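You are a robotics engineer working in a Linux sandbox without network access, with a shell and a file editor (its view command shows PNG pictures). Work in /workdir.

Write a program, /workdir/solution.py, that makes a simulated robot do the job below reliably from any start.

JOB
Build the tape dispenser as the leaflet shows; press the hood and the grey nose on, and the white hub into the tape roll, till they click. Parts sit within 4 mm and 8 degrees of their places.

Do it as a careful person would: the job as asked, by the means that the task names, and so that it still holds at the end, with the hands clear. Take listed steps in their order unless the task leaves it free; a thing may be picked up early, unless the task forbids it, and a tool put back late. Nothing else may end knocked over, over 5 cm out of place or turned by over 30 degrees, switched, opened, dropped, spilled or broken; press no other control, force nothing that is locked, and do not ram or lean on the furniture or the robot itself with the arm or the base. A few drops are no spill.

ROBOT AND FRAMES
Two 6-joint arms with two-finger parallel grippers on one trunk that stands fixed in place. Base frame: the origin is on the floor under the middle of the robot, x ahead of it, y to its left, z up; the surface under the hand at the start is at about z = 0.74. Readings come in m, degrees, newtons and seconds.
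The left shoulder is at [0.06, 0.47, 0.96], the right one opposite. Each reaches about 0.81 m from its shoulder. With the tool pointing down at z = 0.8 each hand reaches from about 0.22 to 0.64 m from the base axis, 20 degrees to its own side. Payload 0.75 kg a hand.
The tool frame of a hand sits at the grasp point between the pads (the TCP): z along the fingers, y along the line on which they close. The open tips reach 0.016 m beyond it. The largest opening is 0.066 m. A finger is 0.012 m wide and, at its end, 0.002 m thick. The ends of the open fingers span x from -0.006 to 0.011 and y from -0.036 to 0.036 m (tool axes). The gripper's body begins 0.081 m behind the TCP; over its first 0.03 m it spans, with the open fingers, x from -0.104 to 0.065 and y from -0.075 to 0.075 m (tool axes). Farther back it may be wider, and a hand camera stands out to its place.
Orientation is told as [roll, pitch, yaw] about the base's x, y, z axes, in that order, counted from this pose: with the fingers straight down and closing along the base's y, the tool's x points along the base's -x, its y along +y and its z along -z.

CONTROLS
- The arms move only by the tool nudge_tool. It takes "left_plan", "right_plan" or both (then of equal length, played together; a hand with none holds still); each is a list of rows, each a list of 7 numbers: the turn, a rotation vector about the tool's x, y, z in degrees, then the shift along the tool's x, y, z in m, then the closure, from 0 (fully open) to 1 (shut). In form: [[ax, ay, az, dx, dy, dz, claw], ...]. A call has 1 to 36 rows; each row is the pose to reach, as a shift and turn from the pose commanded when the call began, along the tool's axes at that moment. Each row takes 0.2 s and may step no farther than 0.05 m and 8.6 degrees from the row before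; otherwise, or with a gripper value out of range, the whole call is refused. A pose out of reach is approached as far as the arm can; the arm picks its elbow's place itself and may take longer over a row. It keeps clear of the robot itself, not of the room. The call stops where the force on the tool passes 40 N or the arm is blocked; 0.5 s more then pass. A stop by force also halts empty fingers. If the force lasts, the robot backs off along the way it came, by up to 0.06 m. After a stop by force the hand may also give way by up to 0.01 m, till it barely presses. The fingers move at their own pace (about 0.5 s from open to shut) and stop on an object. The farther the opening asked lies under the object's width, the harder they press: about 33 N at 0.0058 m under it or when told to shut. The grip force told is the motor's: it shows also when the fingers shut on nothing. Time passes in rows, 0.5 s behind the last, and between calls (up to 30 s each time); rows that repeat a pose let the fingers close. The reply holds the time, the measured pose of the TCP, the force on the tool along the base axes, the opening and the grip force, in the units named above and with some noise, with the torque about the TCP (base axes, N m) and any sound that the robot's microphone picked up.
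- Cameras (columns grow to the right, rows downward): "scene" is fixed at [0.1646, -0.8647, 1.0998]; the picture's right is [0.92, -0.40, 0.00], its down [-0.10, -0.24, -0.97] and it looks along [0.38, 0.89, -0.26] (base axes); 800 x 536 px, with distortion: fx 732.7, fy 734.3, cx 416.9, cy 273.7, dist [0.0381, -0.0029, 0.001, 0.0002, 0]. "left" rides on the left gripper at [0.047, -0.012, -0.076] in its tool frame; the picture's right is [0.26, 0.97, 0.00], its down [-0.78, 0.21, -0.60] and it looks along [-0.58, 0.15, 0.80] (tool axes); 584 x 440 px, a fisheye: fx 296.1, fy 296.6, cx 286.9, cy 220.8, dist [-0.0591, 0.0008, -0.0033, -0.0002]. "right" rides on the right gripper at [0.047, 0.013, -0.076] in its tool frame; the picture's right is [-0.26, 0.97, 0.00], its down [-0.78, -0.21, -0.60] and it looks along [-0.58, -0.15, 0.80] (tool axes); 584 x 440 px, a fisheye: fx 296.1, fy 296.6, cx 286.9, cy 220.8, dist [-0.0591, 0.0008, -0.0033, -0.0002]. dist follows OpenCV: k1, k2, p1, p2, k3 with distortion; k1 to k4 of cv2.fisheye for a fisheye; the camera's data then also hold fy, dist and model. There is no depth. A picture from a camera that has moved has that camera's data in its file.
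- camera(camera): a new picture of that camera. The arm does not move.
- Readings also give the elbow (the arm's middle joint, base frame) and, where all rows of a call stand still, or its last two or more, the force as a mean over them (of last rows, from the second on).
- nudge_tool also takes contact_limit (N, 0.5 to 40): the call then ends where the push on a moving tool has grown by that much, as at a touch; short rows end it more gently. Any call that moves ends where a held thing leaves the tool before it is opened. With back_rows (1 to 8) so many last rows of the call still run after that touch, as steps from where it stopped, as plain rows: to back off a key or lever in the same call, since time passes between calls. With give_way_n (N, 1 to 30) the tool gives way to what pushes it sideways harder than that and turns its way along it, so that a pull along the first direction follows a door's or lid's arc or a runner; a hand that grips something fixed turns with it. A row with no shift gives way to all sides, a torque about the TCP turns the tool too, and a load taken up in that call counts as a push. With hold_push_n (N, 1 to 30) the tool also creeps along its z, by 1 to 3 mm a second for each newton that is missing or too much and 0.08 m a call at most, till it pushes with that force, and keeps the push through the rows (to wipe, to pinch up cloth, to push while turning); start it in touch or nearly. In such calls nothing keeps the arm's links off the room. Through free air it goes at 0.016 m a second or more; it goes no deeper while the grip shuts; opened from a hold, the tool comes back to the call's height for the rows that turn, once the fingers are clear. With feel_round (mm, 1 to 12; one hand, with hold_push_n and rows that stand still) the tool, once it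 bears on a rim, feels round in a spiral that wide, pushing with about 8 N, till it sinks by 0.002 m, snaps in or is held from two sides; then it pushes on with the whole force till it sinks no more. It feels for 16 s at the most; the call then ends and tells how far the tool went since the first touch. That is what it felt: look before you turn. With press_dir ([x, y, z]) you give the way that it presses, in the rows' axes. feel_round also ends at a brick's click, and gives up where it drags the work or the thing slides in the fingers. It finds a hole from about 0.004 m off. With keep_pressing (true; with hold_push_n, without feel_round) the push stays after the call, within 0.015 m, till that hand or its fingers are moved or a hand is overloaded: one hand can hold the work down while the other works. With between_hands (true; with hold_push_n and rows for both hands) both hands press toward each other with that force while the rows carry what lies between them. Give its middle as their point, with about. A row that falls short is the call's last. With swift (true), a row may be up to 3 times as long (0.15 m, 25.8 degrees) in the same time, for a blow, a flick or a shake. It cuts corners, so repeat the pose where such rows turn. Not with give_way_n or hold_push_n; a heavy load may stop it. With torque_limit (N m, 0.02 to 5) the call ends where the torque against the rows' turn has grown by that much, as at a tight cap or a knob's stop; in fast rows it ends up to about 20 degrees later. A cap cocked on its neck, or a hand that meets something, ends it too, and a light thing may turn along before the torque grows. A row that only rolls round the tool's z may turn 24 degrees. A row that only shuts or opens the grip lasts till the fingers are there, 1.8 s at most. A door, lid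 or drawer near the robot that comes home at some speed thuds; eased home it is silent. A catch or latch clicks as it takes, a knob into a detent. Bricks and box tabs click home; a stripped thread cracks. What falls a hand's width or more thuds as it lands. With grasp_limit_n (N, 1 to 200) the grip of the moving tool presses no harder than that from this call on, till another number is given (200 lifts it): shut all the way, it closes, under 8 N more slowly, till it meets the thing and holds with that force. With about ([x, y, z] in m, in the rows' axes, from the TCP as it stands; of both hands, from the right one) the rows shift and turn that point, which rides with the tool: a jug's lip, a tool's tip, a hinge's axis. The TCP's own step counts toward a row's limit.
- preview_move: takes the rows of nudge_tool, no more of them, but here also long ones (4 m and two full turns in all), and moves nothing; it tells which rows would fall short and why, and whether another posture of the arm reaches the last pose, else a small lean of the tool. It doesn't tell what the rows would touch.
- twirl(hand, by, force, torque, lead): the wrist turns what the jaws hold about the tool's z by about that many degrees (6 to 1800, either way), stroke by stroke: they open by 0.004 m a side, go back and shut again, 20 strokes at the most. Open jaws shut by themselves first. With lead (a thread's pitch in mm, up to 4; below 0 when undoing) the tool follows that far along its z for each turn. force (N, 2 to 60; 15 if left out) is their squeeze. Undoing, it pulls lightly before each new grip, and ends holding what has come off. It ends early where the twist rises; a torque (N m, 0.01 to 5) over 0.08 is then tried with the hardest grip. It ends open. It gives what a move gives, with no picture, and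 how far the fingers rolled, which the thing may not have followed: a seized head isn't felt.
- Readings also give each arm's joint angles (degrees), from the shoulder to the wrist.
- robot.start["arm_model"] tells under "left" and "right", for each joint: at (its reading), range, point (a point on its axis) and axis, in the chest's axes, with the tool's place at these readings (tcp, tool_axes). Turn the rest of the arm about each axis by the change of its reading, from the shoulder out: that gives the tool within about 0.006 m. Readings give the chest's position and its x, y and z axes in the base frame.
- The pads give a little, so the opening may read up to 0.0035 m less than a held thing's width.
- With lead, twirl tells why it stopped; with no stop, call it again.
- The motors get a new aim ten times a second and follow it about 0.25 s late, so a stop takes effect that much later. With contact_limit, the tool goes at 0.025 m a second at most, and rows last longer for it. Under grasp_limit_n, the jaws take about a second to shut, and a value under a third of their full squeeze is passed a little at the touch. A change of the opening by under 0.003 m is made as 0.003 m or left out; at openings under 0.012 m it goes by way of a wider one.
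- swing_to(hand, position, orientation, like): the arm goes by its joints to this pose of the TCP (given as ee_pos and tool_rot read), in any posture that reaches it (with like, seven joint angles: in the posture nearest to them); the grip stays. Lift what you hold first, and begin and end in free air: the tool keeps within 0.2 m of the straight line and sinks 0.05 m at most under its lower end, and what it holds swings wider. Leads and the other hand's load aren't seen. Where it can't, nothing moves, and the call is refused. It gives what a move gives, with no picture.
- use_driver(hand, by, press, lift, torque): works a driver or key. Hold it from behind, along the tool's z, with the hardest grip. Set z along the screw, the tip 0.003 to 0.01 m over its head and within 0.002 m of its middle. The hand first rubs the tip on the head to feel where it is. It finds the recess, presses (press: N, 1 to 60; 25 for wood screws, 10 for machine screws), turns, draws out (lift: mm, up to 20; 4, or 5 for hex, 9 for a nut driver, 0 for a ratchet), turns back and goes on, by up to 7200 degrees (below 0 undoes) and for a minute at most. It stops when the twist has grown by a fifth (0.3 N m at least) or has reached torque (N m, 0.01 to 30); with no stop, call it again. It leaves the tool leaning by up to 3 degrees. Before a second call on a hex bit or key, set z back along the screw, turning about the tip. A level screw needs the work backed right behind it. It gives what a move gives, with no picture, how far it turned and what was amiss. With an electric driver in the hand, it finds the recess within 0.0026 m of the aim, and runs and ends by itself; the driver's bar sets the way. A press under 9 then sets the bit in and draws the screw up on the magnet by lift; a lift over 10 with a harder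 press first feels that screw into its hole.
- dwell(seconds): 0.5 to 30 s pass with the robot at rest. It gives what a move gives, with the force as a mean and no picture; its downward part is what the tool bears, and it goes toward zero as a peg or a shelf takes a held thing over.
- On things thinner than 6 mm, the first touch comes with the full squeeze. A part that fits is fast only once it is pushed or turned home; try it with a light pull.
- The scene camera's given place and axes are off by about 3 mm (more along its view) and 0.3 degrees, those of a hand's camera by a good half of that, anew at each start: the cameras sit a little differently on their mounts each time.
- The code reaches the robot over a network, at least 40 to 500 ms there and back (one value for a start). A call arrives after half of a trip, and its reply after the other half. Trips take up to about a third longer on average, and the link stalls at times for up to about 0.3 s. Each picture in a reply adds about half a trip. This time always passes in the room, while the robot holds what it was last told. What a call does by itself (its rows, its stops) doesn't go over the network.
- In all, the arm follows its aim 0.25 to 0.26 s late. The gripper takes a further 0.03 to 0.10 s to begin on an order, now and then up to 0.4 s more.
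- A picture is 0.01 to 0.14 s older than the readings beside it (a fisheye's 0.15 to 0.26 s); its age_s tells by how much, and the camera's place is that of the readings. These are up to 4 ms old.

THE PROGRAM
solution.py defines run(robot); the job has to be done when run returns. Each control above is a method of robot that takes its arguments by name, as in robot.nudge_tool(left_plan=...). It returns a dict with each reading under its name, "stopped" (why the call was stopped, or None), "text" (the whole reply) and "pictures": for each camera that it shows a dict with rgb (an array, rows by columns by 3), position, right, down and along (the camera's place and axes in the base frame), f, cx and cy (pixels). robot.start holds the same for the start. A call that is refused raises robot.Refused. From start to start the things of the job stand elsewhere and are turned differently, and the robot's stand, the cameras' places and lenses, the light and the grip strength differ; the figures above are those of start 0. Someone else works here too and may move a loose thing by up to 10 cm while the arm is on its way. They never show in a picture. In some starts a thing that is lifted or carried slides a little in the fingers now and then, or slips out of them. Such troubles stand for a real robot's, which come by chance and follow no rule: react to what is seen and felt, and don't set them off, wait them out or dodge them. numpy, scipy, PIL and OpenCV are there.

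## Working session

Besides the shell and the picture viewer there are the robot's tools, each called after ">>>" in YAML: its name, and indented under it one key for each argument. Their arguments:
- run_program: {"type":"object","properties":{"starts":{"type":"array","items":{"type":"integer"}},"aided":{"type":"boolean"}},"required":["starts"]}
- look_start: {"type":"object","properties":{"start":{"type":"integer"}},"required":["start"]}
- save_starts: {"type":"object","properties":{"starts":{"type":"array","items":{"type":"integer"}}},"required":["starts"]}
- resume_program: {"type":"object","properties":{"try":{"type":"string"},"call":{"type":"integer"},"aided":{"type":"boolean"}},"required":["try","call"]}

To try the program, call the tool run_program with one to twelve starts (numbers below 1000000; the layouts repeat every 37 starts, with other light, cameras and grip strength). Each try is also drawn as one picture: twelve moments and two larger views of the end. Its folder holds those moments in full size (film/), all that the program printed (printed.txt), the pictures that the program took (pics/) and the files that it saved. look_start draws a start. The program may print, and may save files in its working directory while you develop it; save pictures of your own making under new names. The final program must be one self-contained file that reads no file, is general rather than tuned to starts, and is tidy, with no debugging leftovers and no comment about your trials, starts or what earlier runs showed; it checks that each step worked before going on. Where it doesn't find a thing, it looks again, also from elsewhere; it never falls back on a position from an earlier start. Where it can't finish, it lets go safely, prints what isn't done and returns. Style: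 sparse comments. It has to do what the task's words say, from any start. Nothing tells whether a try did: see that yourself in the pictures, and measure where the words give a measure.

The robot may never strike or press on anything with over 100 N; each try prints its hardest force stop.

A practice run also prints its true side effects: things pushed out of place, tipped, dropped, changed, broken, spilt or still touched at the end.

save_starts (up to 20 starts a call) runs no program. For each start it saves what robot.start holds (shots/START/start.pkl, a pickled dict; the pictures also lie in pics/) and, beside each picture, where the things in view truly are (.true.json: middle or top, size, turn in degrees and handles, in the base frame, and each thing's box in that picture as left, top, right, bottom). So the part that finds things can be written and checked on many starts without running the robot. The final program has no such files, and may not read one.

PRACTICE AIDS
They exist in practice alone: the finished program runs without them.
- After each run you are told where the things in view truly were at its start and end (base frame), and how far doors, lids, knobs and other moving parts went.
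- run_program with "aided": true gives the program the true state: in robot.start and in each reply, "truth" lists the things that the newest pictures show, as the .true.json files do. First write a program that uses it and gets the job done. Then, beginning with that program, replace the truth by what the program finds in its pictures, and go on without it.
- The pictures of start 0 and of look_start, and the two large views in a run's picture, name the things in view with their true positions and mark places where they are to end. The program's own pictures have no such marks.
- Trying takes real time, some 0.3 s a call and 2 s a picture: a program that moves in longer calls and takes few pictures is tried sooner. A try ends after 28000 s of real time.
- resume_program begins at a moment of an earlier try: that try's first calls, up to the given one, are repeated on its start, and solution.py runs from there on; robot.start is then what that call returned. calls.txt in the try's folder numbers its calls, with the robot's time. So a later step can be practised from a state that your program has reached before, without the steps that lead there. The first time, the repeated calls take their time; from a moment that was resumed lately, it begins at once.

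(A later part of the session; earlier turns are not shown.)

View /workdir/runs/030_start260/film.png

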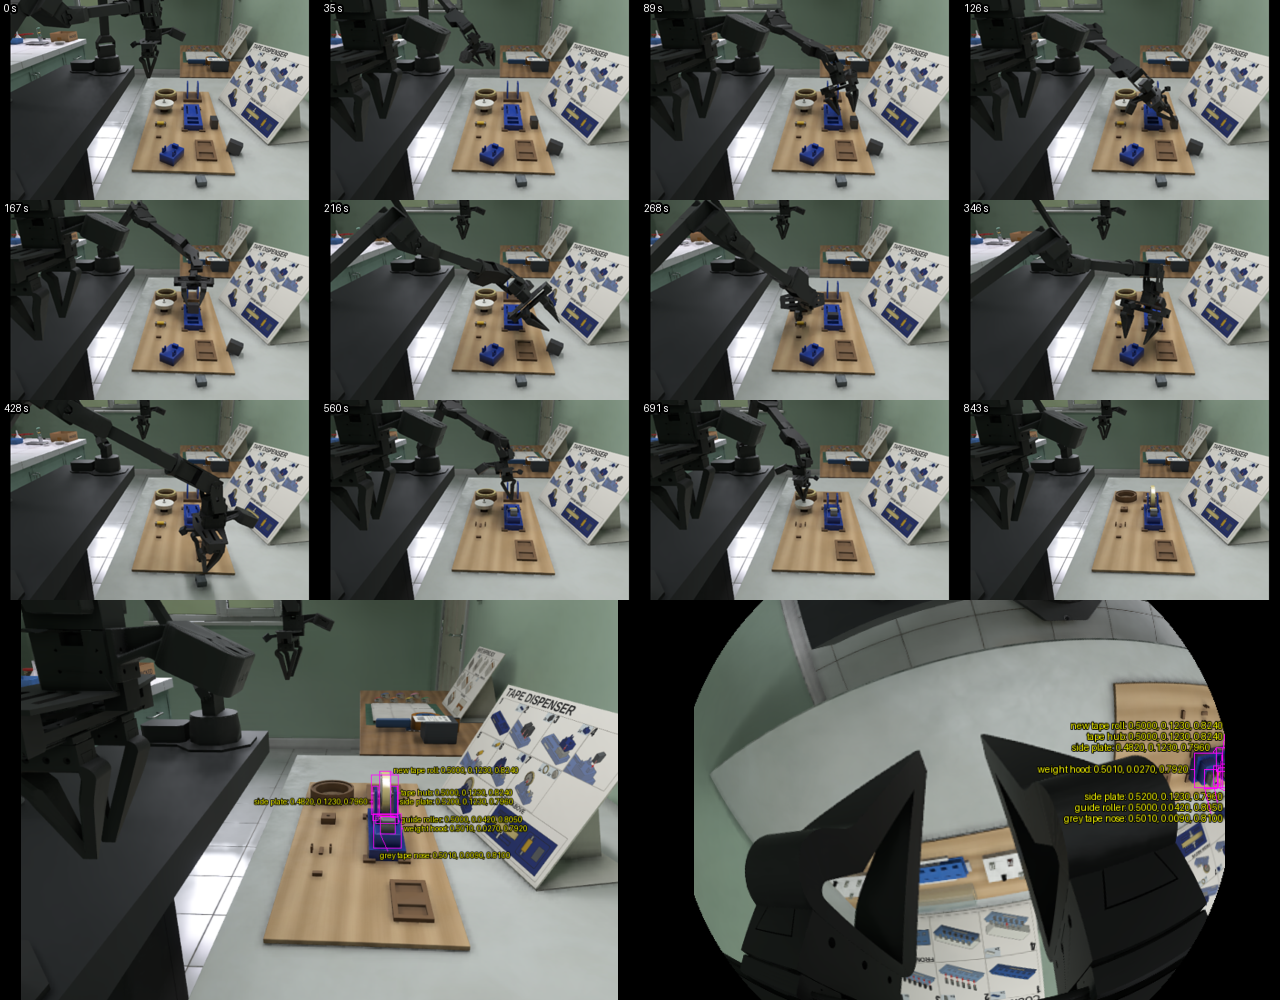

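```bash
cd /workdir && cat src/e_arm.py
```

```text
# ---------------------------------------------------------------- moving an arm

FULL_GAP = 0.066
SQUEEZE = 4.2 * MM
LONGEST_SPAN = 0.598
# How far each joint trails its aim (degrees) when it last went down or up in angle,
# by: 1, the elbow's reach, the wrist's reach, the lever of the tool about the joint. A load adds its sag per N m.
LAG = np.array([[(-0.17, 0, 0, 0), (-1.25, -3.76, -0.79, -0.33), (-0.13, 3.85, -3.85, 1.08),
                 (-0.2, 0, 0, -2.6), (-0.22, 0, 0, -1.1), (-0.28, 0, 0, 0)],
                [(0.17, 0, 0, 0), (0.19, -2.09, 1.45, -1.39), (0.69, 1.33, -1.33, -0.74),
                 (0.2, 0, 0, -2.6), (0.36, 0, 0, -1.1), (0.28, 0, 0, 0)]]) * DEG
SAG = np.array([(0, -0.5, -0.1, -2, -1.7, 0), (0, -0.2, -0.1, -1.6, -1.2, 0)]) * DEG
STIFFNESS = np.array([45, 265, 227, 50, 37, 10])
FRICTION = np.array([(0.5, 5.6, 4.4, 0, 0.3, 0), (-0.5, -2.6, -3.2, 0, -0.3, 0)])
JOINTS = np.arange(6)
GOING_ALONG = np.array([0, 0.35, 0.55, 0, 0, 0]) * DEG
GENTLE_PACE = np.array([2.5, 0.7, 1.3, 6, 6, 6]) * DEG
WOBBLE = np.array([0.1, 0.12, 0.15, 0.25, 0.25, 0.3]) * DEG


class Trouble(Exception):
    """A step went wrong in a way that a new attempt may mend."""


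class NoRoute(Trouble):
    """No hand can bring a part to its place."""


class Misfit(Trouble):
    """A part does not go into its seat."""


class Arm:
    """One arm. Its pictures teach it how far its joints truly stand from their readings."""

    def __init__(self, robot, side, origin):
        start = robot.start
        self.robot, self.side, self.to_work = robot, side, inv(origin)
        self.chain = Chain(start["arm_model"][side], start["chest position"])
        self.q = self.chain.solve(read_pose(start, side))
        self.way, self.bias, self.claw, self.pace = np.ones(6, int), np.zeros((2, 6)), 0.0, 1.0
        # The error: lasting and passing offsets of the joints, and a shift of the whole arm.
        self.error = np.zeros(15)
        self.doubt = np.diag(np.r_[np.array([1, 1.2, 1.5, 3, 2.5, 3.5]) * DEG, WOBBLE, np.full(3, 6 * MM)] ** 2)
        self.take_readings(start)
        self.aim, self.adrift = self.q.copy(), False
        self.lens = View(start["pictures"][side])
        self.told_mount = self.mount = inv(read_pose(start, side)) @ self.lens.told
        self.held, self.balance, self.heard = None, WOOD_TINT, ""

    def take_readings(self, reply):
        q = self.chain.solve(read_pose(reply, self.side))
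        rough = np.array(reply[self.side + "_joint angles"])[[0, 1, 3, 4, 5, 6]] * self.chain.signs * DEG
        q = q if np.abs(q - rough).max() < 2 * DEG else rough
        keep = np.exp(-np.abs(q - self.q).sum() / (80 * DEG) - 0.01)
        fade = np.r_[np.ones(6), np.full(6, keep), np.ones(3)]
        self.error *= fade
        fresh = np.r_[np.zeros(6), (1 - keep ** 2) * WOBBLE ** 2, np.full(3, 0.15 * MM) ** 2]
        self.doubt = self.doubt * np.outer(fade, fade) + np.diag(fresh)
        self.q, self.gap, self.squeeze = q, reply[self.side + "_finger_gap"], reply[self.side + "_finger_force"]
        self.force = self.to_work[:3, :3] @ reply.get(self.side + "_mean force", reply[self.side + "_contact_force"])

    def tool_at(self, q):
        """Where the tool truly is, in the work frame, at these readings."""
        return self.to_work @ shifted(self.chain.tool(q + self.error[:6] + self.error[6:12]), self.error[12:])

    @property
    def tool(self):
        return self.tool_at(self.q)

    @property
    def shoulder(self):
        return apply(self.to_work, self.chain.shoulder)

    @property
    def clicked(self):
        return "snap" in self.heard or "click" in self.heard

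    @property
    def has_lost(self):
        return self.gap < self.held.grasp.least - SQUEEZE or self.squeeze < 5

    @property
    def is_overtaxed(self):
        return self.pace < 0.5 and self.q[1] > 45 * DEG

    def solve(self, T):
        return self.chain.solve(pose(-self.error[12:]) @ inv(self.to_work) @ T) - self.error[:6] - self.error[6:12]

    def strain(self, T, ease=0):
        """How awkward one pose of the tool or each of many is; infinite where it can't be had."""
        q = self.solve(T)
        span = (self.chain.upper + self.chain.fore) * np.cos((q[..., 2] - self.chain.crook) / 2)
        slack, tilt = self.chain.slack(q), np.arccos(np.clip(-T[..., 2, 2], -1, 1))
        excess = np.stack([(span - 0.53) / 0.04, (0.33 - span) / 0.05, (40 * DEG - q[..., 4]) / (15 * DEG),
                           (20 * DEG - slack) / (10 * DEG), (np.abs(q[..., 3]) - 80 * DEG) / (30 * DEG), tilt / (70 * DEG)])
        lowest = (T[..., 2, :3] @ HAND_CORNERS.T).min(-1) + T[..., 2, 3]
        able = (span < LONGEST_SPAN + 3 * MM * ease) & (span > 0.24) & (lowest > TABLE_LEVEL + 4 * MM)
        able &= (q[..., 4] > (17 - 4 * ease) * DEG) & (slack > (6 - 3 * ease) * DEG)
        return np.where(able, (np.maximum(excess, 0) ** 2).sum(0), np.inf)

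    def sensitivity(self):
        J = self.chain.jacobian(self.q + self.error[:6])
        return np.kron(np.eye(2), self.to_work[:3, :3]) @ np.c_[J, J, np.eye(6, 3)]

    def tool_doubt(self):
        H = self.sensitivity()
        return H @ self.doubt @ H.T

    def learn(self, tool, cov):
        """Takes in a measured pose of the tool."""
        before, doubt = self.error, self.doubt
        for _ in range(3):
            H = self.sensitivity()
            gain = doubt @ H.T @ np.linalg.inv(H @ doubt @ H.T + cov)
            self.error = before + gain @ (difference(tool, self.tool, self.tool[:3, 3]) + H @ (self.error - before))
        self.doubt = doubt - gain @ H @ doubt

    def lag(self, q, way):
        tool, places, axes = self.chain.links(q)
        elbow, wrist = np.hypot(*(places[2:4] - places[0]).T[:2])
        levers = (np.cross(tool[:3, 3] - places, -Z) * axes).sum(1)
        model, sag = LAG[way, JOINTS], SAG[way, JOINTS] * (self.held.kind.load if self.held else 0)
        elbow *= np.sign((places[2] - places[0]) @ about_z(q[0])[:, 0])
        return model[:, :3] @ [1, elbow, wrist] + (model[:, 3] + sag) * levers + self.bias[way, JOINTS]

    def mid_lag(self):
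        """The lag at which friction holds the joints without strain."""
        return (self.lag(self.q, self.way) + self.lag(self.q, 1 - self.way)) / 2

    def order(self, control, **arguments):
        try:
            return control(**arguments)
        except self.robot.Refused as refusal:
            raise Trouble(f"a move of the {self.side} arm was refused") from refusal

    def send(self, aims, gap=None, **options):
        """Plays joint aims as rows. Tells whether all of them ran."""
        self.claw = self.claw if gap is None else float(np.clip(1 - gap / FULL_GAP, 0, 1))
        rows, last = [], self.aim
        for aim in aims:
            step = difference(self.chain.tool(aim), self.chain.tool(last), self.chain.tool(last)[:3, 3])
            parts = int(max(np.linalg.norm(step[:3]) / 0.047, np.linalg.norm(step[3:]) / (8.2 * DEG))) + 1
            rows += [last + (aim - last) * (k + 1) / parts for k in range(parts)]
            last = aim
        while rows:
            back = inv(self.chain.tool(self.aim))
            steps = list(itertools.takewhile(lambda T: np.trace(T[:3, :3]) > -0.7,
                                             (back @ self.chain.tool(aim) for aim in rows[:36])))
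            plan = [[*(rotvec(T) / DEG).tolist(), *T[:3, 3].tolist(), self.claw] for T in steps]
            reply = self.order(self.robot.nudge_tool, **{self.side + "_plan": plan}, **options)
            self.aim, rows = rows[len(plan) - 1], rows[len(plan):]
            self.take_readings(reply)
            self.heard += str(reply.get("heard", ""))
            if reply["stopped"] or any("out of reach" in key for key in reply):
                self.aim, self.adrift = self.q.copy(), True
                return False
        return True

    def lowering_joint(self, a, b):
        """Of shoulder and elbow the one that lowers the hand, if they so oppose each other that friction would read as a blow."""
        way, still = (b > a).astype(int), np.abs(b - a)[1:3] < 0.1 * DEG
        way[1:3] = np.where(still, 1 - way[2:0:-1], way[1:3])
        lifted = self.held.kind.load if self.held and way[2] else 0
        drag = np.linalg.lstsq(self.chain.jacobian(b)[:3].T, FRICTION[way, JOINTS], rcond=None)[0]
        seeming = np.linalg.norm(drag) * (1 + 0.15 * lifted)
        return None if seeming < 29 or way[1] == way[2] or still.all() else 1 if way[1] else 2

    def in_turns(self, points):
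        """Where need be, shoulder and elbow take turns, the one that lifts first. The idle one goes a little along."""
        for lowering, group in itertools.groupby(zip([self.q, *points], points), lambda step: self.lowering_joint(*step)):
            starts, ends = zip(*group)
            if not lowering:
                yield from ends
                continue
            a, b = starts[0], ends[-1]
            brisk = np.linalg.norm(self.chain.jacobian(b)[:3] @ (b - a)) > 0.007 * len(ends)
            stairs = np.linspace(a, b, 2 + int(abs(b[2] - a[2]) / ((8 if brisk else 2) * DEG)))
            for c, d in zip(stairs, stairs[1:]):
                top, end = self.chain.tool(np.where(JOINTS == lowering, c, d) - GOING_ALONG), self.chain.tool(d)
                top = self.chain.solve(pose(top[:3, 3] + (end - top)[:3, 2] * self.chain.hand, end[:3, :3]))
                for start, stop in ((c - GOING_ALONG / 2, top), (top + GOING_ALONG / 2, d)):
                    ramp = np.linspace(0, np.pi, 3 + int((np.abs(stop - start) / GENTLE_PACE).max() / self.pace))
                    yield from start + (stop - start) * (1 - np.cos(ramp))[:, None] / 2

    def aims_along(self, points):
        """Aims that take the joints through the points in spite of their friction, and each joint's last run."""
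        aims, aim, anchor, run = [], self.aim, self.q.copy(), np.zeros(6)
        for q in self.in_turns(points):
            onward = (q > anchor) == self.way
            moving = (np.abs(q - anchor) > 0.06 * DEG) | (onward & (run > 0))
            run = np.where(moving, run * onward + np.abs(q - anchor), run)
            self.way = np.where(moving, q > anchor, self.way).astype(int)
            aim, anchor = np.where(moving, q + self.lag(q, self.way), aim), np.where(moving, q, anchor)
            aims.append(aim)
        return aims, run

    def rows_through(self, points, speed):
        """Points a row apart along a line of joint angles, slowing down at its end."""
        points = np.array(points)
        poses = [self.chain.tool(q) for q in points]
        steps = np.array([difference(b, a, a[:3, 3]) for a, b in zip(poses, poses[1:])])
        turned = np.maximum(np.linalg.norm(steps[:, 3:], axis=1), np.abs(np.diff(points, axis=0)).max(1))
        along = np.r_[0, np.cumsum(np.maximum(np.linalg.norm(steps[:, :3], axis=1), 0.27 * turned) + 1e-9)]
        pace = np.ones(max(1, int(np.ceil(along[-1] / (0.2 * speed)))) + 2 * (speed > 0.05))
        if speed > 0.05:
            pace[0], pace[-2:] = 0.6, (0.6, 0.25)
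        marks = np.cumsum(pace) / pace.sum() * along[-1]
        return list(np.array([np.interp(marks, along, points[:, j]) for j in JOINTS]).T)

    def play(self, rows, free=True, gap=None):
        """Moves through joint angles a row apart. In free air it learns from what it falls short."""
        aims, run = self.aims_along(rows)
        if not self.send(aims, gap):
            self.pace = max(0.35, 0.6 * self.pace)
            raise Trouble(f"the {self.side} arm was stopped on its way")
        self.pace = min(1.0, 1.1 * self.pace)
        self.last_miss = difference(self.tool, self.tool_at(rows[-1]), self.tool[:3, 3])  # DEV
        MOVES.append(dict(side=self.side, goal=rows[-1], q=self.q, aim=self.aim, way=self.way, run=run, free=free, adrift=self.adrift, held=self.held and self.held.name, speed=0.025 if len(rows) > 1 and np.abs(rows[-1] - rows[-2]).max() > 0.8 * np.abs(rows[-2] - rows[-3 % len(rows)]).max() else 0.1, bias=self.bias.copy()))  # DEV
        if free:
            miss = np.clip(rows[-1] - self.q, -1.5 * DEG, 1.5 * DEG) * (run > 0.25 * DEG)
            self.bias[self.way, JOINTS] += 0.55 * miss
            self.bias[1 - self.way, JOINTS] += 0.15 * miss

    def follow(self, points, speed=0.18, free=True, gap=None):
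        self.play(self.rows_through([self.q, *points], speed * self.pace), free, gap)

    def line(self, start, end):
        """Joint angles along a straight line of the tool."""
        step = difference(end, start, start[:3, 3])
        count = int(max(np.linalg.norm(step[:3]) / 0.012, np.linalg.norm(step[3:]) / (5 * DEG))) + 1
        points = self.solve(np.array([blend(start, end, k / count) for k in range(count + 1)]))
        if not (self.chain.slack(points).min() > DEG and np.abs(np.diff(points, axis=0)).max() < 40 * DEG):
            raise Trouble(f"the {self.side} arm can't reach that far")
        return list(points[1:])

    def glide(self, T, speed=0.04, free=True):
        self.follow(self.line(self.tool, T), speed, free)

    def approach(self, T, out, distance=0.016):
        """Comes slowly to a pose, each joint from its own side, so that friction acts alike every time."""
        goal, near, far = (self.solve(shifted(T, out * d)) for d in (0, 0.4 * distance, distance))
        if not self.chain.slack(np.array([goal, far])).min() > DEG:
            raise Trouble(f"the {self.side} arm can't reach that far")
        side = np.where(far - goal > 1.2 * WOBBLE, 1, -1)
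        far, near = (goal + side * np.maximum(np.abs(q - goal), least * WOBBLE) for q, least in ((far, 3.5), (near, 0.8)))
        self.play(self.rows_through([self.q, far], 0.04) + [far] + self.rows_through([far, near, goal], 0.025))

    def press(self, limit):
        """Presses harder and harder, till something clicks or slips. Each joint takes its share, so the push is straight down."""
        rest, force, start = np.where(JOINTS == 2, self.q + self.mid_lag(), self.aim), 0.0, self.tool
        bend = self.chain.jacobian(self.q)[2] / -STIFFNESS
        while (not self.clicked and self.force[2] < limit and force < 2.5 * limit
               and np.linalg.norm((self.tool - start)[:3, 3]) < 9 * MM):
            force += 3.5
            ran = self.send([rest + bend * force] * 2)
            trace('  press', force, self.force, (self.tool[:3, 3] * 1e3), self.heard)  # DEV
            if not ran:
                return
        self.send([(self.aim + rest) / 2, rest])

    def feel_round(self, force, width):
        down = -self.tool[2, :3]
        if self.send([self.aim] * 3, hold_push_n=force, press_dir=down.tolist(), feel_round=width):
            self.aim, self.adrift = self.q + self.lag(self.q, self.way), True

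    def swing(self, q):
        """Goes through free air by the robot's own joint move, which also makes the aim known again."""
        T = self.chain.tool(q)
        angles = Rotation.from_matrix(T[:3, :3] @ DOWN).as_euler("xyz", degrees=True)
        like = np.insert(q * self.chain.signs / DEG, 2, 0)
        reply = self.order(self.robot.swing_to, hand=self.side, position=T[:3, 3].tolist(),
                           orientation=angles.tolist(), like=like.tolist())
        self.way, self.q = np.where(np.abs(q - self.aim) > DEG, q > self.q, self.way).astype(int), q
        self.take_readings(reply)
        self.aim, self.adrift = q, bool(reply["stopped"])

    def anchor(self):
        """Makes the aim known again after a stop."""
        if self.adrift:
            with contextlib.suppress(Trouble):
                self.swing(self.q + self.mid_lag())

    def set_gap(self, gap, **options):
        self.send([self.aim] * 3, gap, **options)

    def picture(self):
        view = View(self.robot.camera(camera=self.side)["pictures"][self.side])
        return self.place_view(view)

    def place_view(self, view):
        """Gives a picture of the hand's camera its place in the work frame."""
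        q = self.chain.solve(view.told @ inv(self.told_mount))
        self.q = q if np.abs(q - self.q).max() < 5 * DEG else self.q
        view.pose, view.balance, view.arm = self.tool @ self.mount, self.balance, self
        view.hiding = fingers(self.gap, inv(self.mount))
        if self.held:
            view.hiding.append((self.held.shape, inv(self.mount) @ self.held.grip))
        return view
```

```bash
cd /workdir && sed -n 20,110p runs/030_start260/calls.txt | awk '{printf "%s:%s:%s  ", $1,$2,substr($4,1,3)}'; echo; ls runs/030_start260/pics | head -80 | grep png | tr '\n' ' '; ls runs/030_start260/film; cat tmp/raw.py; cat tmp/rec.py; cat tmp/p_job.py
```

```text
20:89.0:cam  21:91.0:nud  22:95.1:nud  23:96.6:nud  24:97.0:cam  25:104.2:nud  26:110.9:nud  27:117.8:nud  28:120.8:nud  29:122.5:nud  30:123.0:cam  31:125.6:nud  32:127.3:nud  33:127.8:cam  34:129.8:nud  35:130.2:cam  36:134.5:nud  37:134.8:cam  38:138.5:nud  39:139.9:nud  40:140.3:cam  41:143.2:swi  42:145.0:nud  43:146.5:nud  44:147.6:swi  45:152.2:nud  46:152.5:cam  47:160.0:nud  48:166.7:nud  49:167.2:cam  50:171.0:nud  51:171.4:cam  52:175.0:nud  53:175.4:cam  54:177.4:nud  55:178.8:nud  56:180.3:nud  57:182.0:nud  58:184.2:nud  59:184.6:cam  60:190.3:nud  61:195.5:nud  62:195.9:cam  63:198.2:nud  64:202.3:nud  65:204.0:nud  66:204.4:cam  67:211.0:nud  68:215.7:nud  69:219.2:nud  70:220.9:nud  71:221.3:cam  72:223.9:nud  73:225.7:nud  74:226.1:cam  75:228.1:nud  76:228.5:cam  77:232.3:nud  78:232.7:cam  79:240.3:nud  80:248.4:nud  81:253.5:nud  82:257.8:nud  83:258.2:cam  84:261.8:nud  85:263.1:nud  86:265.7:nud  87:267.6:nud  88:268.0:cam  89:274.9:nud  90:279.1:nud  91:279.6:cam  92:282.2:nud  93:284.0:nud  94:284.5:cam  95:286.6:nud  96:286.9:cam  97:290.9:nud  98:291.3:cam  99:294.0:nud  100:301.9:nud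  101:303.6:nud  102:304.0:cam  103:306.8:nud  104:307.1:cam  105:309.9:nud  106:310.2:cam  107:312.0:nud  108:313.5:nud  109:315.1:nud  110:317.2:nud  
000_left.png 000_right.png 000_scene.png 006_left.png 008_left.png 012_left.png 015_left.png 018_left.png 022_left.png 025_left.png 028_left.png 033_left.png 042_left.png 046_left.png 048_left.png 051_left.png 054_left.png 062_left.png 066_left.png 068_left.png 070_left.png 077_left.png 081_right.png 086_right.png 092_right.png 095_right.png 098_right.png 100_right.png 107_right.png 113_right.png 116_left.png 120_left.png 122_left.png 124_left.png 129_left.png 131_left.png 133_left.png 138_left.png 142_right.png 144_right.png 00_0s.png
01_35s.png
02_89s.png
03_126s.png
04_167s.png
05_216s.png
06_268s.png
07_346s.png
08_428s.png
09_560s.png
10_691s.png
11_843s.png
"""raw.py RUN call...: the raw pictures taken at these call numbers"""
import sys,pickle,glob,cv2,numpy as np
d='/workdir/runs/'+sys.argv[1]; D=pickle.load(open(d+'/log.pkl','rb'))
files={c:sorted(glob.glob(f'{d}/pics/*_{c}.png'),key=lambda f:int(f.split('/')[-1].split('_')[0])) for c in('scene','left','right')}
for c in D['start']['pictures']: files[c].pop(0)
at={}
for n,(nm,k,r) in enumerate(D['log'],1):
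    for c in r.get('pictures',{}):
        f=files[c].pop(0)
        if nm=='camera': at[n]=f
ims=[]
for a in sys.argv[2:]:
    n=min(at,key=lambda m:abs(m-int(a))); im=cv2.imread(at[n]); im=(255*(im/255.)**0.65).astype(np.uint8)
    im=cv2.resize(im[70:310,150:450],None,fx=1.7,fy=1.7,interpolation=cv2.INTER_CUBIC) if im.shape[1]==584 else cv2.resize(im,(510,408))
    cv2.putText(im,f'#{n}',(3,14),0,0.5,(255,255,255)); ims.append(im)
ims+=[ims[0]*0]*(-len(ims)%3)
cv2.imwrite('/workdir/tmp/o.png',np.vstack([np.hstack(ims[i:i+3]) for i in range(0,len(ims),3)]))
import pickle, time, traceback, sys
class Recorder:
    def __init__(self, robot):
        self.robot, self.start, self.log, self.Refused = robot, robot.start, [], robot.Refused
    def __getattr__(self, name):
        def call(**kw):
            r = getattr(self.robot, name)(**kw)
            self.log.append((name, kw, {k: ({c: {a: b for a, b in p.items() if a != 'rgb'} for c, p in v.items()} if k == 'pictures' else v) for k, v in r.items()}))
            return r
        return call
    def count(self): return '#%d/p%d'%(len(self.log),sum(l[0]=='camera' for l in self.log))
    def save(self, **more):
        st = {k: ({c: {a: b for a, b in p.items() if a != 'rgb'} for c, p in v.items()} if k == 'pictures' else v) for k, v in self.start.items()}
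        pickle.dump(dict(start=st, log=self.log, **more), open('log.pkl', 'wb'))
np.set_printoptions(precision=2, suppress=True, linewidth=170)
def fmt(s): return np.r_[np.asarray(s)[:3]*1e3,np.degrees(np.asarray(s)[3:])]

MOVES=[]; REC=[]
def trace(*a): print(REC[0].count() if REC else '',*a)
def dev_run(robot, body):
    import sys
    robot=Recorder(robot); REC[:]=[robot]; out=sys.stdout; sys.stdout=open('trace.txt','w') if type(robot.robot).__name__!='Replay' else out
    try: body(robot)
    except Exception: traceback.print_exc(file=sys.stdout)
    finally:
        robot.save(moves=MOVES)
        if sys.stdout is not out:
            sys.stdout.close(); sys.stdout=out; print('\n'.join(l[:110] for l in open('trace.txt').read().split('\n') if l and not l.startswith('#'))[-420:])
plain_run=run
def run(robot): dev_run(robot,plain_run)
```

View /workdir/runs/030_start268/film.png

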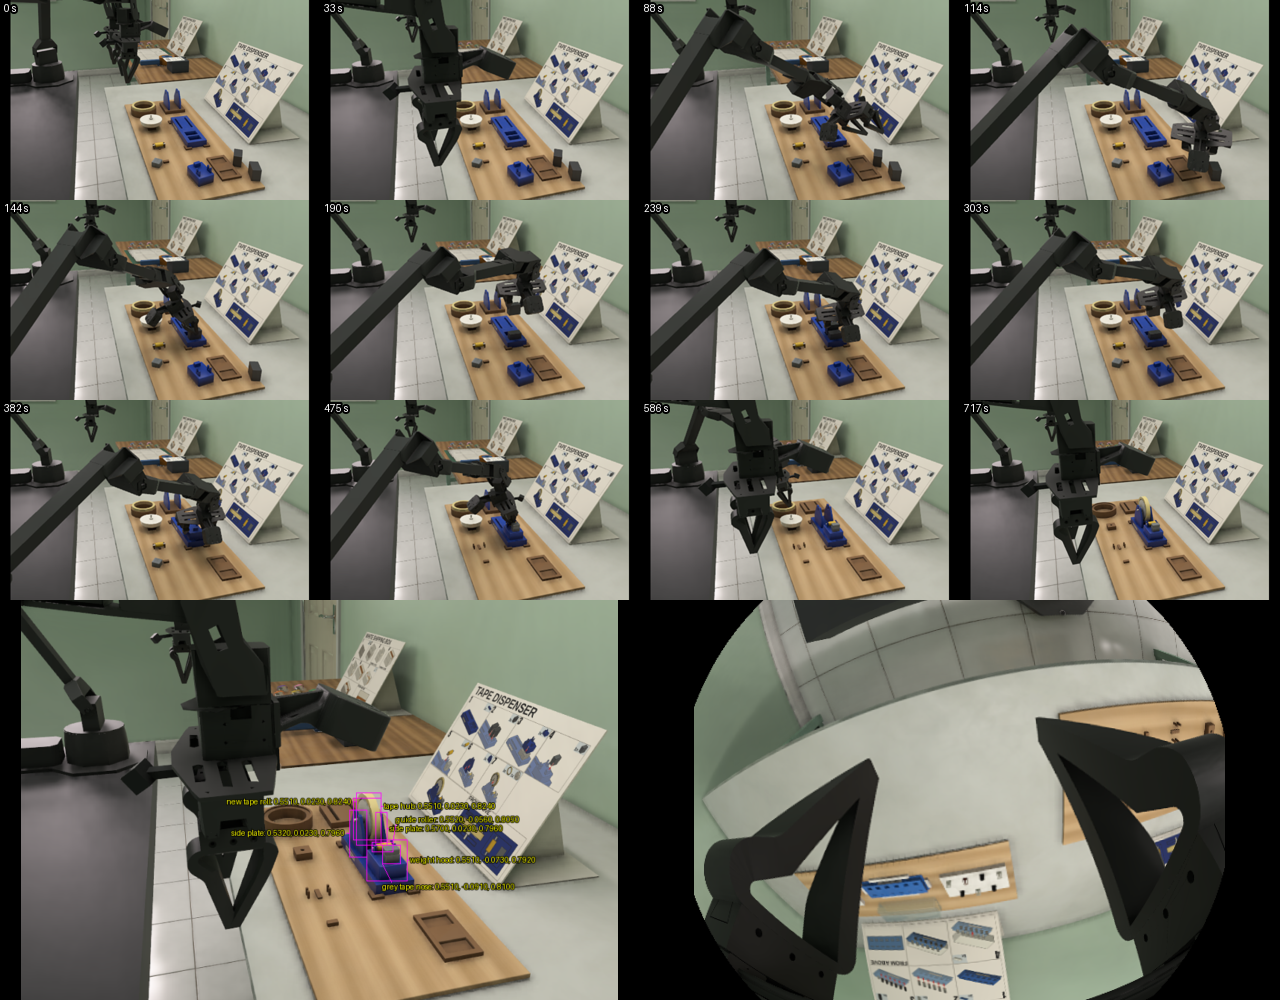

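>>> run_program:
  starts: [269,270,271,272,273,274,275,276,277,278,279,280]

```text
start 269: the program ran to its end; ended at 667 s after 323 calls; force stops 0; side effects: none; picture: runs/031_start269/film.png
truly, at the start (base frame, m): side plate middle [0.436, 0.2, 0.792], turned -90.0 degrees; iron weight middle [0.545, -0.088, 0.767], turned 64.0 degrees; side plate middle [0.484, 0.2, 0.792], turned -90.0 degrees; iron weight middle [0.503, -0.158, 0.767], turned 136.0 degrees; guide roller middle [0.33, -0.085, 0.76], turned -90.0 degrees; tape hub middle [0.335, 0.05, 0.778], turned -90.0 degrees; weight hood middle [0.322, -0.161, 0.77], turned 4.0 degrees; grey tape nose middle [0.463, -0.396, 0.748], turned -75.0 degrees; new tape roll middle [0.335, 0.19, 0.779], turned -90.0 degrees; dispenser base middle [0.45, -0.02, 0.76], turned -90.0 degrees; dispenser work board middle [0.41, -0.02, 0.758], turned -90.0 degrees; tape dispenser leaflet middle [0.72, -0.088, 0.873], turned -88.0 degrees
truly, at the end (base frame, m): side plate middle [0.432, 0.023, 0.796], turned -90.0 degrees; side plate middle [0.47, 0.023, 0.796], turned -90.0 degrees; guide roller middle [0.449, -0.058, 0.805], turned -90.0 degrees; tape hub middle [0.451, 0.022, 0.824], turned 90.0 degrees; weight hood middle [0.451, -0.073, 0.792], turned -90.0 degrees; grey tape nose middle [0.451, -0.091, 0.81], turned -90.0 degrees; new tape roll middle [0.451, 0.022, 0.824], turned 90.0 degrees; bright steel tab middle [0.575, -0.481, 0.764], turned -90.0 degrees; black plastic sleeve middle [0.575, -0.517, 0.761], turned -90.0 degrees; rusty reject tab middle [0.575, -0.553, 0.764], turned -90.0 degrees; bright steel tab middle [0.575, -0.589, 0.764], turned -90.0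 degrees; black plastic sleeve middle [0.625, -0.499, 0.761], turned -90.0 degrees; bright steel tab middle [0.625, -0.535, 0.764], turned -90.0 degrees
The tape dispenser is built.

start 270: the program ran to its end; ended at 707 s after 348 calls; force stops 0; side effects: none; picture: runs/031_start270/film.png
truly, at the start (base frame, m): side plate middle [0.486, 0.25, 0.792], turned -90.0 degrees; iron weight middle [0.519, -0.32, 0.752], turned 150.0 degrees; side plate middle [0.534, 0.25, 0.792], turned -90.0 degrees; iron weight middle [0.597, -0.055, 0.767], turned 18.0 degrees; guide roller middle [0.38, -0.036, 0.76], turned -90.0 degrees; tape hub middle [0.385, 0.1, 0.778], turned -90.0 degrees; weight hood middle [0.373, -0.263, 0.77], turned 77.0 degrees; grey tape nose middle [0.29, 0.064, 0.748], turned -8.0 degrees; new tape roll middle [0.385, 0.24, 0.779], turned -90.0 degrees; dispenser work board middle [0.46, 0.03, 0.758], turned -90.0 degrees; dispenser base middle [0.5, 0.03, 0.76], turned -90.0 degrees; tape dispenser leaflet middle [0.751, 0.078, 0.873], turned -96.0 degrees
truly, at the end (base frame, m): side plate middle [0.481, 0.072, 0.796], turned -90.0 degrees; side plate middle [0.52, 0.071, 0.796], turned -90.0 degrees; guide roller middle [0.5, -0.008, 0.805], turned -89.0 degrees; tape hub middle [0.5, 0.071, 0.824], turned 90.0 degrees; weight hood middle [0.5, -0.024, 0.792], turned -90.0 degrees; grey tape nose middle [0.5, -0.042, 0.81], turned -90.0 degrees; new tape roll middle [0.5, 0.071, 0.824], turned 90.0 degrees; black plastic sleeve middle [0.625, -0.467, 0.761], turned -90.0 degrees; bright steel tab middle [0.625, -0.431, 0.764], turned -90.0 degrees; bright steel tab middle [0.625, -0.539, 0.764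], turned -90.0 degrees
The tape dispenser is built.

start 271: the program ran to its end; ended at 647 s after 344 calls; force stops 0; side effects: none; picture: runs/031_start271/film.png
truly, at the start (base frame, m): side plate middle [0.436, 0.25, 0.792], turned -90.0 degrees; iron weight middle [0.582, -0.065, 0.752], turned 16.0 degrees; side plate middle [0.484, 0.25, 0.792], turned -90.0 degrees; iron weight middle [0.531, -0.236, 0.767], turned 141.0 degrees; guide roller middle [0.33, -0.036, 0.76], turned -90.0 degrees; tape hub middle [0.335, 0.1, 0.778], turned -90.0 degrees; weight hood middle [0.388, -0.143, 0.77], turned -153.0 degrees; grey tape nose middle [0.27, 0.048, 0.757], turned -157.0 degrees; new tape roll middle [0.335, 0.24, 0.779], turned -90.0 degrees; dispenser base middle [0.45, 0.03, 0.76], turned -90.0 degrees; dispenser work board middle [0.41, 0.03, 0.758], turned -90.0 degrees; tape dispenser leaflet middle [0.736, -0.024, 0.873], turned -78.0 degrees
truly, at the end (base frame, m): side plate middle [0.432, 0.073, 0.796], turned -90.0 degrees; side plate middle [0.47, 0.073, 0.796], turned -90.0 degrees; guide roller middle [0.45, -0.007, 0.805], turned -91.0 degrees; tape hub middle [0.451, 0.072, 0.824], turned 90.0 degrees; weight hood middle [0.45, -0.023, 0.792], turned -90.0 degrees; grey tape nose middle [0.45, -0.041, 0.81], turned -90.0 degrees; new tape roll middle [0.451, 0.072, 0.824], turned 90.0 degrees; rusty reject tab middle [0.575, -0.503, 0.764], turned -90.0 degrees; black plastic sleeve middle [0.575, -0.467, 0.761], turned -90.0 degrees; bright steel tab middle [0.575, -0.431, 0.764], turned -90.0 degrees; bright steel tab middle [0.575, -0.539, 0.764], turned -90.0 degrees; bright steel tab middle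 [0.625, -0.485, 0.764], turned -90.0 degrees; black plastic sleeve middle [0.625, -0.449, 0.761], turned -90.0 degrees; black plastic sleeve middle [0.625, -0.521, 0.761], turned -90.0 degrees
The tape dispenser is built.

start 272: the program ran to its end; ended at 710 s after 370 calls; force stops 1, the hardest at 40 N; side effects: none; picture: runs/031_start272/film.png
truly, at the start (base frame, m): side plate middle [0.486, 0.2, 0.792], turned -90.0 degrees; iron weight middle [0.613, -0.185, 0.764], turned -138.0 degrees; side plate middle [0.534, 0.2, 0.792], turned -90.0 degrees; iron weight middle [0.586, 0.015, 0.767], turned 33.0 degrees; guide roller middle [0.38, -0.085, 0.76], turned -90.0 degrees; tape hub middle [0.385, 0.05, 0.778], turned -90.0 degrees; weight hood middle [0.295, -0.111, 0.766], turned 47.0 degrees; grey tape nose middle [0.471, 0.112, 0.757], turned -66.0 degrees; new tape roll middle [0.385, 0.19, 0.779], turned -90.0 degrees; dispenser work board middle [0.46, -0.02, 0.758], turned -90.0 degrees; dispenser base middle [0.5, -0.02, 0.76], turned -90.0 degrees; tape dispenser leaflet middle [0.756, -0.071, 0.873], turned -92.0 degrees
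truly, at the end (base frame, m): side plate middle [0.481, 0.021, 0.796], turned -90.0 degrees; side plate middle [0.519, 0.021, 0.796], turned -90.0 degrees; guide roller middle [0.499, -0.058, 0.805], turned -90.0 degrees; tape hub middle [0.501, 0.021, 0.824], turned 90.0 degrees; weight hood middle [0.5, -0.075, 0.792], turned -90.0 degrees; grey tape nose middle [0.5, -0.093, 0.81], turned -90.0 degrees; new tape roll middle [0.501, 0.021, 0.824], turned 90.0 degrees; bright steel tab middle [0.625, -0.481, 0.764], turned -90.0 degrees; black plastic sleeve middle [0.625, -0.517, 0.761], turned -90.0 degrees; rusty reject tab middle [0.625, -0.553, 0.764], turned -90.0 degrees
Trying again, as the right arm was stopped on its way.
The tape dispenser is built.

start 273: the program ran to its end; ended at 653 s after 322 calls; force stops 0; side effects: none; picture: runs/031_start273/film.png
truly, at the start (base frame, m): side plate middle [0.436, 0.3, 0.792], turned -90.0 degrees; iron weight middle [0.565, 0.041, 0.763], turned 124.0 degrees; side plate middle [0.484, 0.3, 0.792], turned -90.0 degrees; iron weight middle [0.51, -0.051, 0.767], turned -19.0 degrees; guide roller middle [0.33, 0.014, 0.76], turned -90.0 degrees; tape hub middle [0.335, 0.15, 0.778], turned -90.0 degrees; weight hood middle [0.421, -0.259, 0.767], turned -133.0 degrees; grey tape nose middle [0.302, 0.062, 0.757], turned -99.0 degrees; new tape roll middle [0.335, 0.29, 0.779], turned -90.0 degrees; dispenser base middle [0.45, 0.08, 0.76], turned -90.0 degrees; dispenser work board middle [0.41, 0.08, 0.758], turned -90.0 degrees; tape dispenser leaflet middle [0.722, 0.063, 0.873], turned -94.0 degrees
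truly, at the end (base frame, m): side plate middle [0.432, 0.122, 0.796], turned -91.0 degrees; side plate middle [0.47, 0.122, 0.796], turned -91.0 degrees; guide roller middle [0.448, 0.042, 0.805], turned -89.0 degrees; tape hub middle [0.45, 0.122, 0.824], turned 91.0 degrees; weight hood middle [0.45, 0.026, 0.792], turned -90.0 degrees; grey tape nose middle [0.45, 0.008, 0.81], turned 91.0 degrees; new tape roll middle [0.45, 0.122, 0.824], turned 91.0 degrees; bright steel tab middle [0.575, -0.381, 0.764], turned -90.0 degrees; blue pack middle [0.58, -0.62, 0.755], turned -90.0 degrees
The tape dispenser is built.

start 274: the program ran to its end; ended at 658 s after 334 calls; force stops 0; side effects: none; picture: runs/031_start274/film.png
truly, at the start (base frame, m): side plate middle [0.486, 0.25, 0.792], turned -90.0 degrees; iron weight middle [0.61, 0.071, 0.764], turned 75.0 degrees; side plate middle [0.534, 0.25, 0.792], turned -90.0 degrees; iron weight middle [0.555, -0.266, 0.767], turned -168.0 degrees; guide roller middle [0.38, -0.035, 0.76], turned -90.0 degrees; tape hub middle [0.385, 0.1, 0.778], turned -90.0 degrees; weight hood middle [0.344, -0.285, 0.77], turned -121.0 degrees; grey tape nose middle [0.287, 0.015, 0.748], turned -14.0 degrees; new tape roll middle [0.385, 0.24, 0.779], turned -90.0 degrees; dispenser work board middle [0.46, 0.03, 0.758], turned -90.0 degrees; dispenser base middle [0.5, 0.03, 0.76], turned -90.0 degrees
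truly, at the end (base frame, m): side plate middle [0.481, 0.072, 0.796], turned -89.0 degrees; side plate middle [0.519, 0.073, 0.796], turned -89.0 degrees; guide roller middle [0.5, -0.009, 0.805], turned -89.0 degrees; tape hub middle [0.5, 0.073, 0.824], turned 90.0 degrees; weight hood middle [0.501, -0.024, 0.792], turned -89.0 degrees; grey tape nose middle [0.501, -0.042, 0.81], turned -90.0 degrees; new tape roll middle [0.5, 0.073, 0.824], turned 90.0 degrees; black plastic sleeve middle [0.625, -0.467, 0.761], turned -90.0 degrees
The tape dispenser is built.

start 275: the program ran to its end; ended at 1072 s after 453 calls; force stops 4, the hardest at 40 N; side effects: none; picture: runs/031_start275/film.png
truly, at the start (base frame, m): side plate middle [0.536, 0.25, 0.792], turned -90.0 degrees; iron weight middle [0.683, 0.122, 0.752], turned -22.0 degrees; side plate middle [0.584, 0.25, 0.792], turned -90.0 degrees; iron weight middle [0.664, -0.035, 0.763], turned 128.0 degrees; guide roller middle [0.43, -0.036, 0.76], turned -90.0 degrees; tape hub middle [0.435, 0.1, 0.778], turned -90.0 degrees; weight hood middle [0.398, -0.237, 0.77], turned 99.0 degrees; grey tape nose middle [0.401, 0.003, 0.757], turned 92.0 degrees; new tape roll middle [0.435, 0.24, 0.779], turned -90.0 degrees; dispenser work board middle [0.51, 0.03, 0.758], turned -90.0 degrees; dispenser base middle [0.55, 0.03, 0.76], turned -90.0 degrees
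truly, at the end (base frame, m): side plate middle [0.532, 0.072, 0.796], turned -90.0 degrees; side plate middle [0.569, 0.072, 0.796], turned -90.0 degrees; guide roller middle [0.55, -0.008, 0.805], turned -90.0 degrees; tape hub middle [0.549, 0.073, 0.824], turned 90.0 degrees; weight hood middle [0.55, -0.024, 0.792], turned -90.0 degrees; grey tape nose middle [0.55, -0.042, 0.81], turned -90.0 degrees; new tape roll middle [0.549, 0.073, 0.824], turned 90.0 degrees
Trying again, as the left arm was stopped on its way.
Trying again, as the left arm was stopped on its way.
The tape dispenser is built.

start 276: the program ran to its end; ended at 657 s after 338 calls; force stops 0; side effects: none; picture: runs/031_start276/film.png
truly, at the start (base frame, m): side plate middle [0.436, 0.25, 0.792], turned -90.0 degrees; iron weight middle [0.478, -0.103, 0.767], turned 52.0 degrees; side plate middle [0.484, 0.25, 0.792], turned -90.0 degrees; iron weight middle [0.538, 0.003, 0.767], turned 76.0 degrees; guide roller middle [0.33, -0.035, 0.76], turned -90.0 degrees; tape hub middle [0.335, 0.1, 0.778], turned -90.0 degrees; weight hood middle [0.388, -0.129, 0.77], turned 46.0 degrees; grey tape nose middle [0.269, -0.239, 0.757], turned -170.0 degrees; new tape roll middle [0.335, 0.24, 0.779], turned -90.0 degrees; dispenser base middle [0.45, 0.03, 0.76], turned -90.0 degrees; dispenser work board middle [0.41, 0.03, 0.758], turned -90.0 degrees
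truly, at the end (base frame, m): side plate middle [0.432, 0.073, 0.796], turned -91.0 degrees; side plate middle [0.469, 0.073, 0.796], turned -91.0 degrees; guide roller middle [0.449, -0.007, 0.805], turned -91.0 degrees; tape hub middle [0.45, 0.073, 0.824], turned 90.0 degrees; weight hood middle [0.45, -0.023, 0.792], turned -90.0 degrees; grey tape nose middle [0.45, -0.041, 0.81], turned -89.0 degrees; new tape roll middle [0.45, 0.073, 0.824], turned 90.0 degrees; rusty reject tab middle [0.575, -0.503, 0.764], turned -90.0 degrees; black plastic sleeve middle [0.575, -0.467, 0.761], turned -90.0 degrees; bright steel tab middle [0.575, -0.431, 0.764], turned -90.0 degrees; bright steel tab middle [0.575, -0.539, 0.764], turned -90.0 degrees; bright steel tab middle [0.625, -0.485, 0.764], turned -90.0 degrees; black plastic sleeve middle [0.625, -0.449, 0.761], turned -90.0 degrees; black plastic sleeve middle [0.625, -0.521, 0.761], turned -90.0 degrees
The tape dispenser is built.

start 277: the program ran to its end; ended at 714 s after 364 calls; force stops 0; side effects: none; picture: runs/031_start277/film.png
truly, at the start (base frame, m): side plate middle [0.536, 0.25, 0.792], turned -90.0 degrees; iron weight middle [0.676, -0.142, 0.752], turned 1.0 degrees; side plate middle [0.584, 0.25, 0.792], turned -90.0 degrees; iron weight middle [0.632, -0.063, 0.767], turned -80.0 degrees; guide roller middle [0.43, -0.035, 0.76], turned -90.0 degrees; tape hub middle [0.435, 0.1, 0.778], turned -90.0 degrees; weight hood middle [0.427, -0.19, 0.77], turned 103.0 degrees; grey tape nose middle [0.348, -0.186, 0.748], turned 22.0 degrees; new tape roll middle [0.435, 0.24, 0.779], turned -90.0 degrees; dispenser work board middle [0.51, 0.03,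 0.758], turned -90.0 degrees; dispenser base middle [0.55, 0.03, 0.76], turned -90.0 degrees
truly, at the end (base frame, m): side plate middle [0.53, 0.07, 0.796], turned -90.0 degrees; side plate middle [0.568, 0.07, 0.796], turned -90.0 degrees; guide roller middle [0.548, -0.009, 0.805], turned -90.0 degrees; tape hub middle [0.549, 0.07, 0.824], turned -90.0 degrees; weight hood middle [0.549, -0.026, 0.792], turned -90.0 degrees; grey tape nose middle [0.549, -0.044, 0.81], turned -91.0 degrees; new tape roll middle [0.549, 0.07, 0.824], turned -90.0 degrees
The tape dispenser is built.

start 278: the program ran to its end; ended at 739 s after 314 calls; force stops 0; side effects: none; picture: runs/031_start278/film.png
truly, at the start (base frame, m): side plate middle [0.486, 0.2, 0.792], turned -90.0 degrees; iron weight middle [0.619, -0.172, 0.763], turned 124.0 degrees; side plate middle [0.534, 0.2, 0.792], turned -90.0 degrees; iron weight middle [0.622, -0.287, 0.762], turned -111.0 degrees; guide roller middle [0.38, -0.085, 0.76], turned -90.0 degrees; tape hub middle [0.385, 0.05, 0.778], turned -90.0 degrees; weight hood middle [0.325, -0.282, 0.77], turned -61.0 degrees; grey tape nose middle [0.391, -0.352, 0.753], turned -83.0 degrees; new tape roll middle [0.385, 0.19, 0.779], turned -90.0 degrees; dispenser work board middle [0.46, -0.02, 0.758], turned -90.0 degrees; dispenser base middle [0.5, -0.02, 0.76], turned -90.0 degrees; tape dispenser leaflet middle [0.763, 0.096, 0.873], turned -82.0 degrees
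truly, at the end (base frame, m): side plate middle [0.48, 0.021, 0.796], turned -90.0 degrees; side plate middle [0.519, 0.021, 0.796], turned -90.0 degrees; guide roller middle [0.498, -0.059, 0.805], turned -90.0 degrees; tape hub middle [0.498, 0.021, 0.824], turned 91.0 degrees; weight hood middle [0.499, -0.075, 0.792], turned -90.0 degrees; grey tape nose middle [0.499, -0.093, 0.81], turned -90.0 degrees; new tape roll middle [0.498, 0.021, 0.824], turned 91.0 degrees; bright steel tab middle [0.625, -0.481, 0.764], turned -90.0 degrees; black plastic sleeve middle [0.625, -0.517, 0.761], turned -90.0 degrees; rusty reject tab middle [0.625, -0.553, 0.764], turned -90.0 degrees
The tape dispenser is built.

start 279: the program ran to its end; ended at 749 s after 350 calls; force stops 0; side effects: none; picture: runs/031_start279/film.png
truly, at the start (base frame, m): side plate middle [0.536, 0.15, 0.792], turned -90.0 degrees; iron weight middle [0.638, -0.305, 0.767], turned -78.0 degrees; side plate middle [0.584, 0.15, 0.792], turned -90.0 degrees; iron weight middle [0.637, -0.128, 0.767], turned 102.0 degrees; guide roller middle [0.43, -0.136, 0.76], turned -90.0 degrees; tape hub middle [0.435, 0.0, 0.778], turned -90.0 degrees; weight hood middle [0.497, -0.25, 0.77], turned 36.0 degrees; grey tape nose middle [0.403, -0.181, 0.757], turned 94.0 degrees; new tape roll middle [0.435, 0.14, 0.779], turned -90.0 degrees; dispenser work board middle [0.51, -0.07, 0.758], turned -90.0 degrees
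truly, at the end (base frame, m): side plate middle [0.531, -0.026, 0.796], turned -90.0 degrees; side plate middle [0.569, -0.026, 0.796], turned -90.0 degrees; guide roller middle [0.55, -0.106, 0.805], turned -90.0 degrees; tape hub middle [0.55, -0.026, 0.824], turned 91.0 degrees; weight hood middle [0.551, -0.123, 0.792], turned -90.0 degrees; grey tape nose middle [0.551, -0.141, 0.81], turned -89.0 degrees; new tape roll middle [0.55, -0.026, 0.824], turned 91.0 degrees
Trying again, as the hood is not where it was.
The tape dispenser is built.

start 280: the program ran to its end; ended at 735 s after 366 calls; force stops 0; side effects: none; picture: runs/031_start280/film.png
truly, at the start (base frame, m): side plate middle [0.486, 0.25, 0.792], turned -90.0 degrees; iron weight middle [0.613, -0.174, 0.764], turned 137.0 degrees; side plate middle [0.534, 0.25, 0.792], turned -90.0 degrees; iron weight middle [0.578, 0.052, 0.767], turned -121.0 degrees; guide roller middle [0.38, -0.036, 0.76], turned -90.0 degrees; tape hub middle [0.385, 0.1, 0.778], turned -90.0 degrees; weight hood middle [0.355, -0.212, 0.77], turned 16.0 degrees; grey tape nose middle [0.472, -0.193, 0.757], turned -55.0 degrees; new tape roll middle [0.385, 0.24, 0.779], turned -90.0 degrees; dispenser work board middle [0.46, 0.03, 0.758], turned -90.0 degrees; dispenser base middle [0.5, 0.03, 0.76], turned -90.0 degrees
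truly, at the end (base frame, m): side plate middle [0.481, 0.073, 0.796], turned -90.0 degrees; side plate middle [0.519, 0.073, 0.796], turned -90.0 degrees; guide roller middle [0.498, -0.007, 0.805], turned -90.0 degrees; tape hub middle [0.5, 0.073, 0.824], turned 90.0 degrees; weight hood middle [0.5, -0.023, 0.792], turned -90.0 degrees; grey tape nose middle [0.5, -0.041, 0.81], turned -90.0 degrees; new tape roll middle [0.5, 0.073, 0.824], turned 90.0 degrees; black plastic sleeve middle [0.625, -0.467, 0.761], turned -90.0 degrees
The tape dispenser is built.
```

```bash
cd /workdir && cat src/b_models.py | sed -n 1,88p | grep -n -i -E -A3 "^NOSE|^HUB|^WHEEL|^ROLL " ; python3 - <<'EOF'
import glob,cv2,numpy as np
rows=[]
for s in (273,277,276):
    fs=sorted([f for f in glob.glob(f'runs/031_start{s}/pics/*.png') if 'scene' not in f],key=lambda f:int(f.split('/')[-1].split('_')[0]))
    # the explicit camera pictures at the end
    print(s,[f.split('/')[-1] for f in fs[-6:]])
    ims=[]
    for f in fs[-2:]:
        im=cv2.imread(f); im=(255*(im/255.)**0.7).astype(np.uint8)
        im=cv2.resize(im[70:290,150:430],None,fx=2,fy=2,interpolation=cv2.INTER_CUBIC); cv2.putText(im,f'{s} {f.split("/")[-1]}',(3,14),0,0.5,(255,255,255)); ims.append(im)
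    rows.append(np.hstack(ims))
cv2.imwrite('tmp/o.png',np.vstack(rows))
EOF
```

```text
49:NOSE = Shape(block(24.8, 16.9, -12.5, 3.5, GREY, holes=[rectangle(19, 11.3)], bevel=(1.2, 0, 1.3)),
50-             block(24.8, 16.9, 3.5, 12.5, GREY, bevel=(0, 2, 2)))
51-ROLLER = Shape(Prism(circle(14, sides=20), -13, 13, YELLOW, frame=SIDEWAYS, bevel=(0.7, 0.7, 0)),
52-               Prism(circle(4.5, sides=16), -21, 21, GREY, frame=SIDEWAYS))
--
54:HUB = Shape(Prism(circle(81), 7, 9.6, WHITE), Prism(circle(76), -2, 7, WHITE), Prism(circle(72), -7, -2, WHITE),
55-            Prism(circle(13.7, sides=20), -14.5, 14.5, WHITE), Prism(circle(5.8, sides=16), -27, 27, WHITE))
56:ROLL = Shape(Prism(circle(94), -7, 7, TAPE, holes=[circle(76.2)]))
57:WHEEL = Shape(*HUB.solids, *ROLL.solids)
58-LEANING = pose(R=rot(Y * 30 * DEG)) @ SIDEWAYS
59-LEAFLET = Shape(block(420, 300, 0, 3, WHITE, 0, 156, frame=LEANING, spacing=2),
60-                block(184, 63.5, -0.1, 0, BLUE, -101, 52, frame=LEANING, spacing=2))
273 ['346_right.png', '348_right.png', '350_right.png', '355_right.png', '358_left.png', '361_left.png']
277 ['389_left.png', '391_left.png', '393_left.png', '399_left.png', '403_left.png', '405_left.png']
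276 ['363_right.png', '365_right.png', '367_right.png', '372_right.png', '376_left.png', '378_left.png']
```

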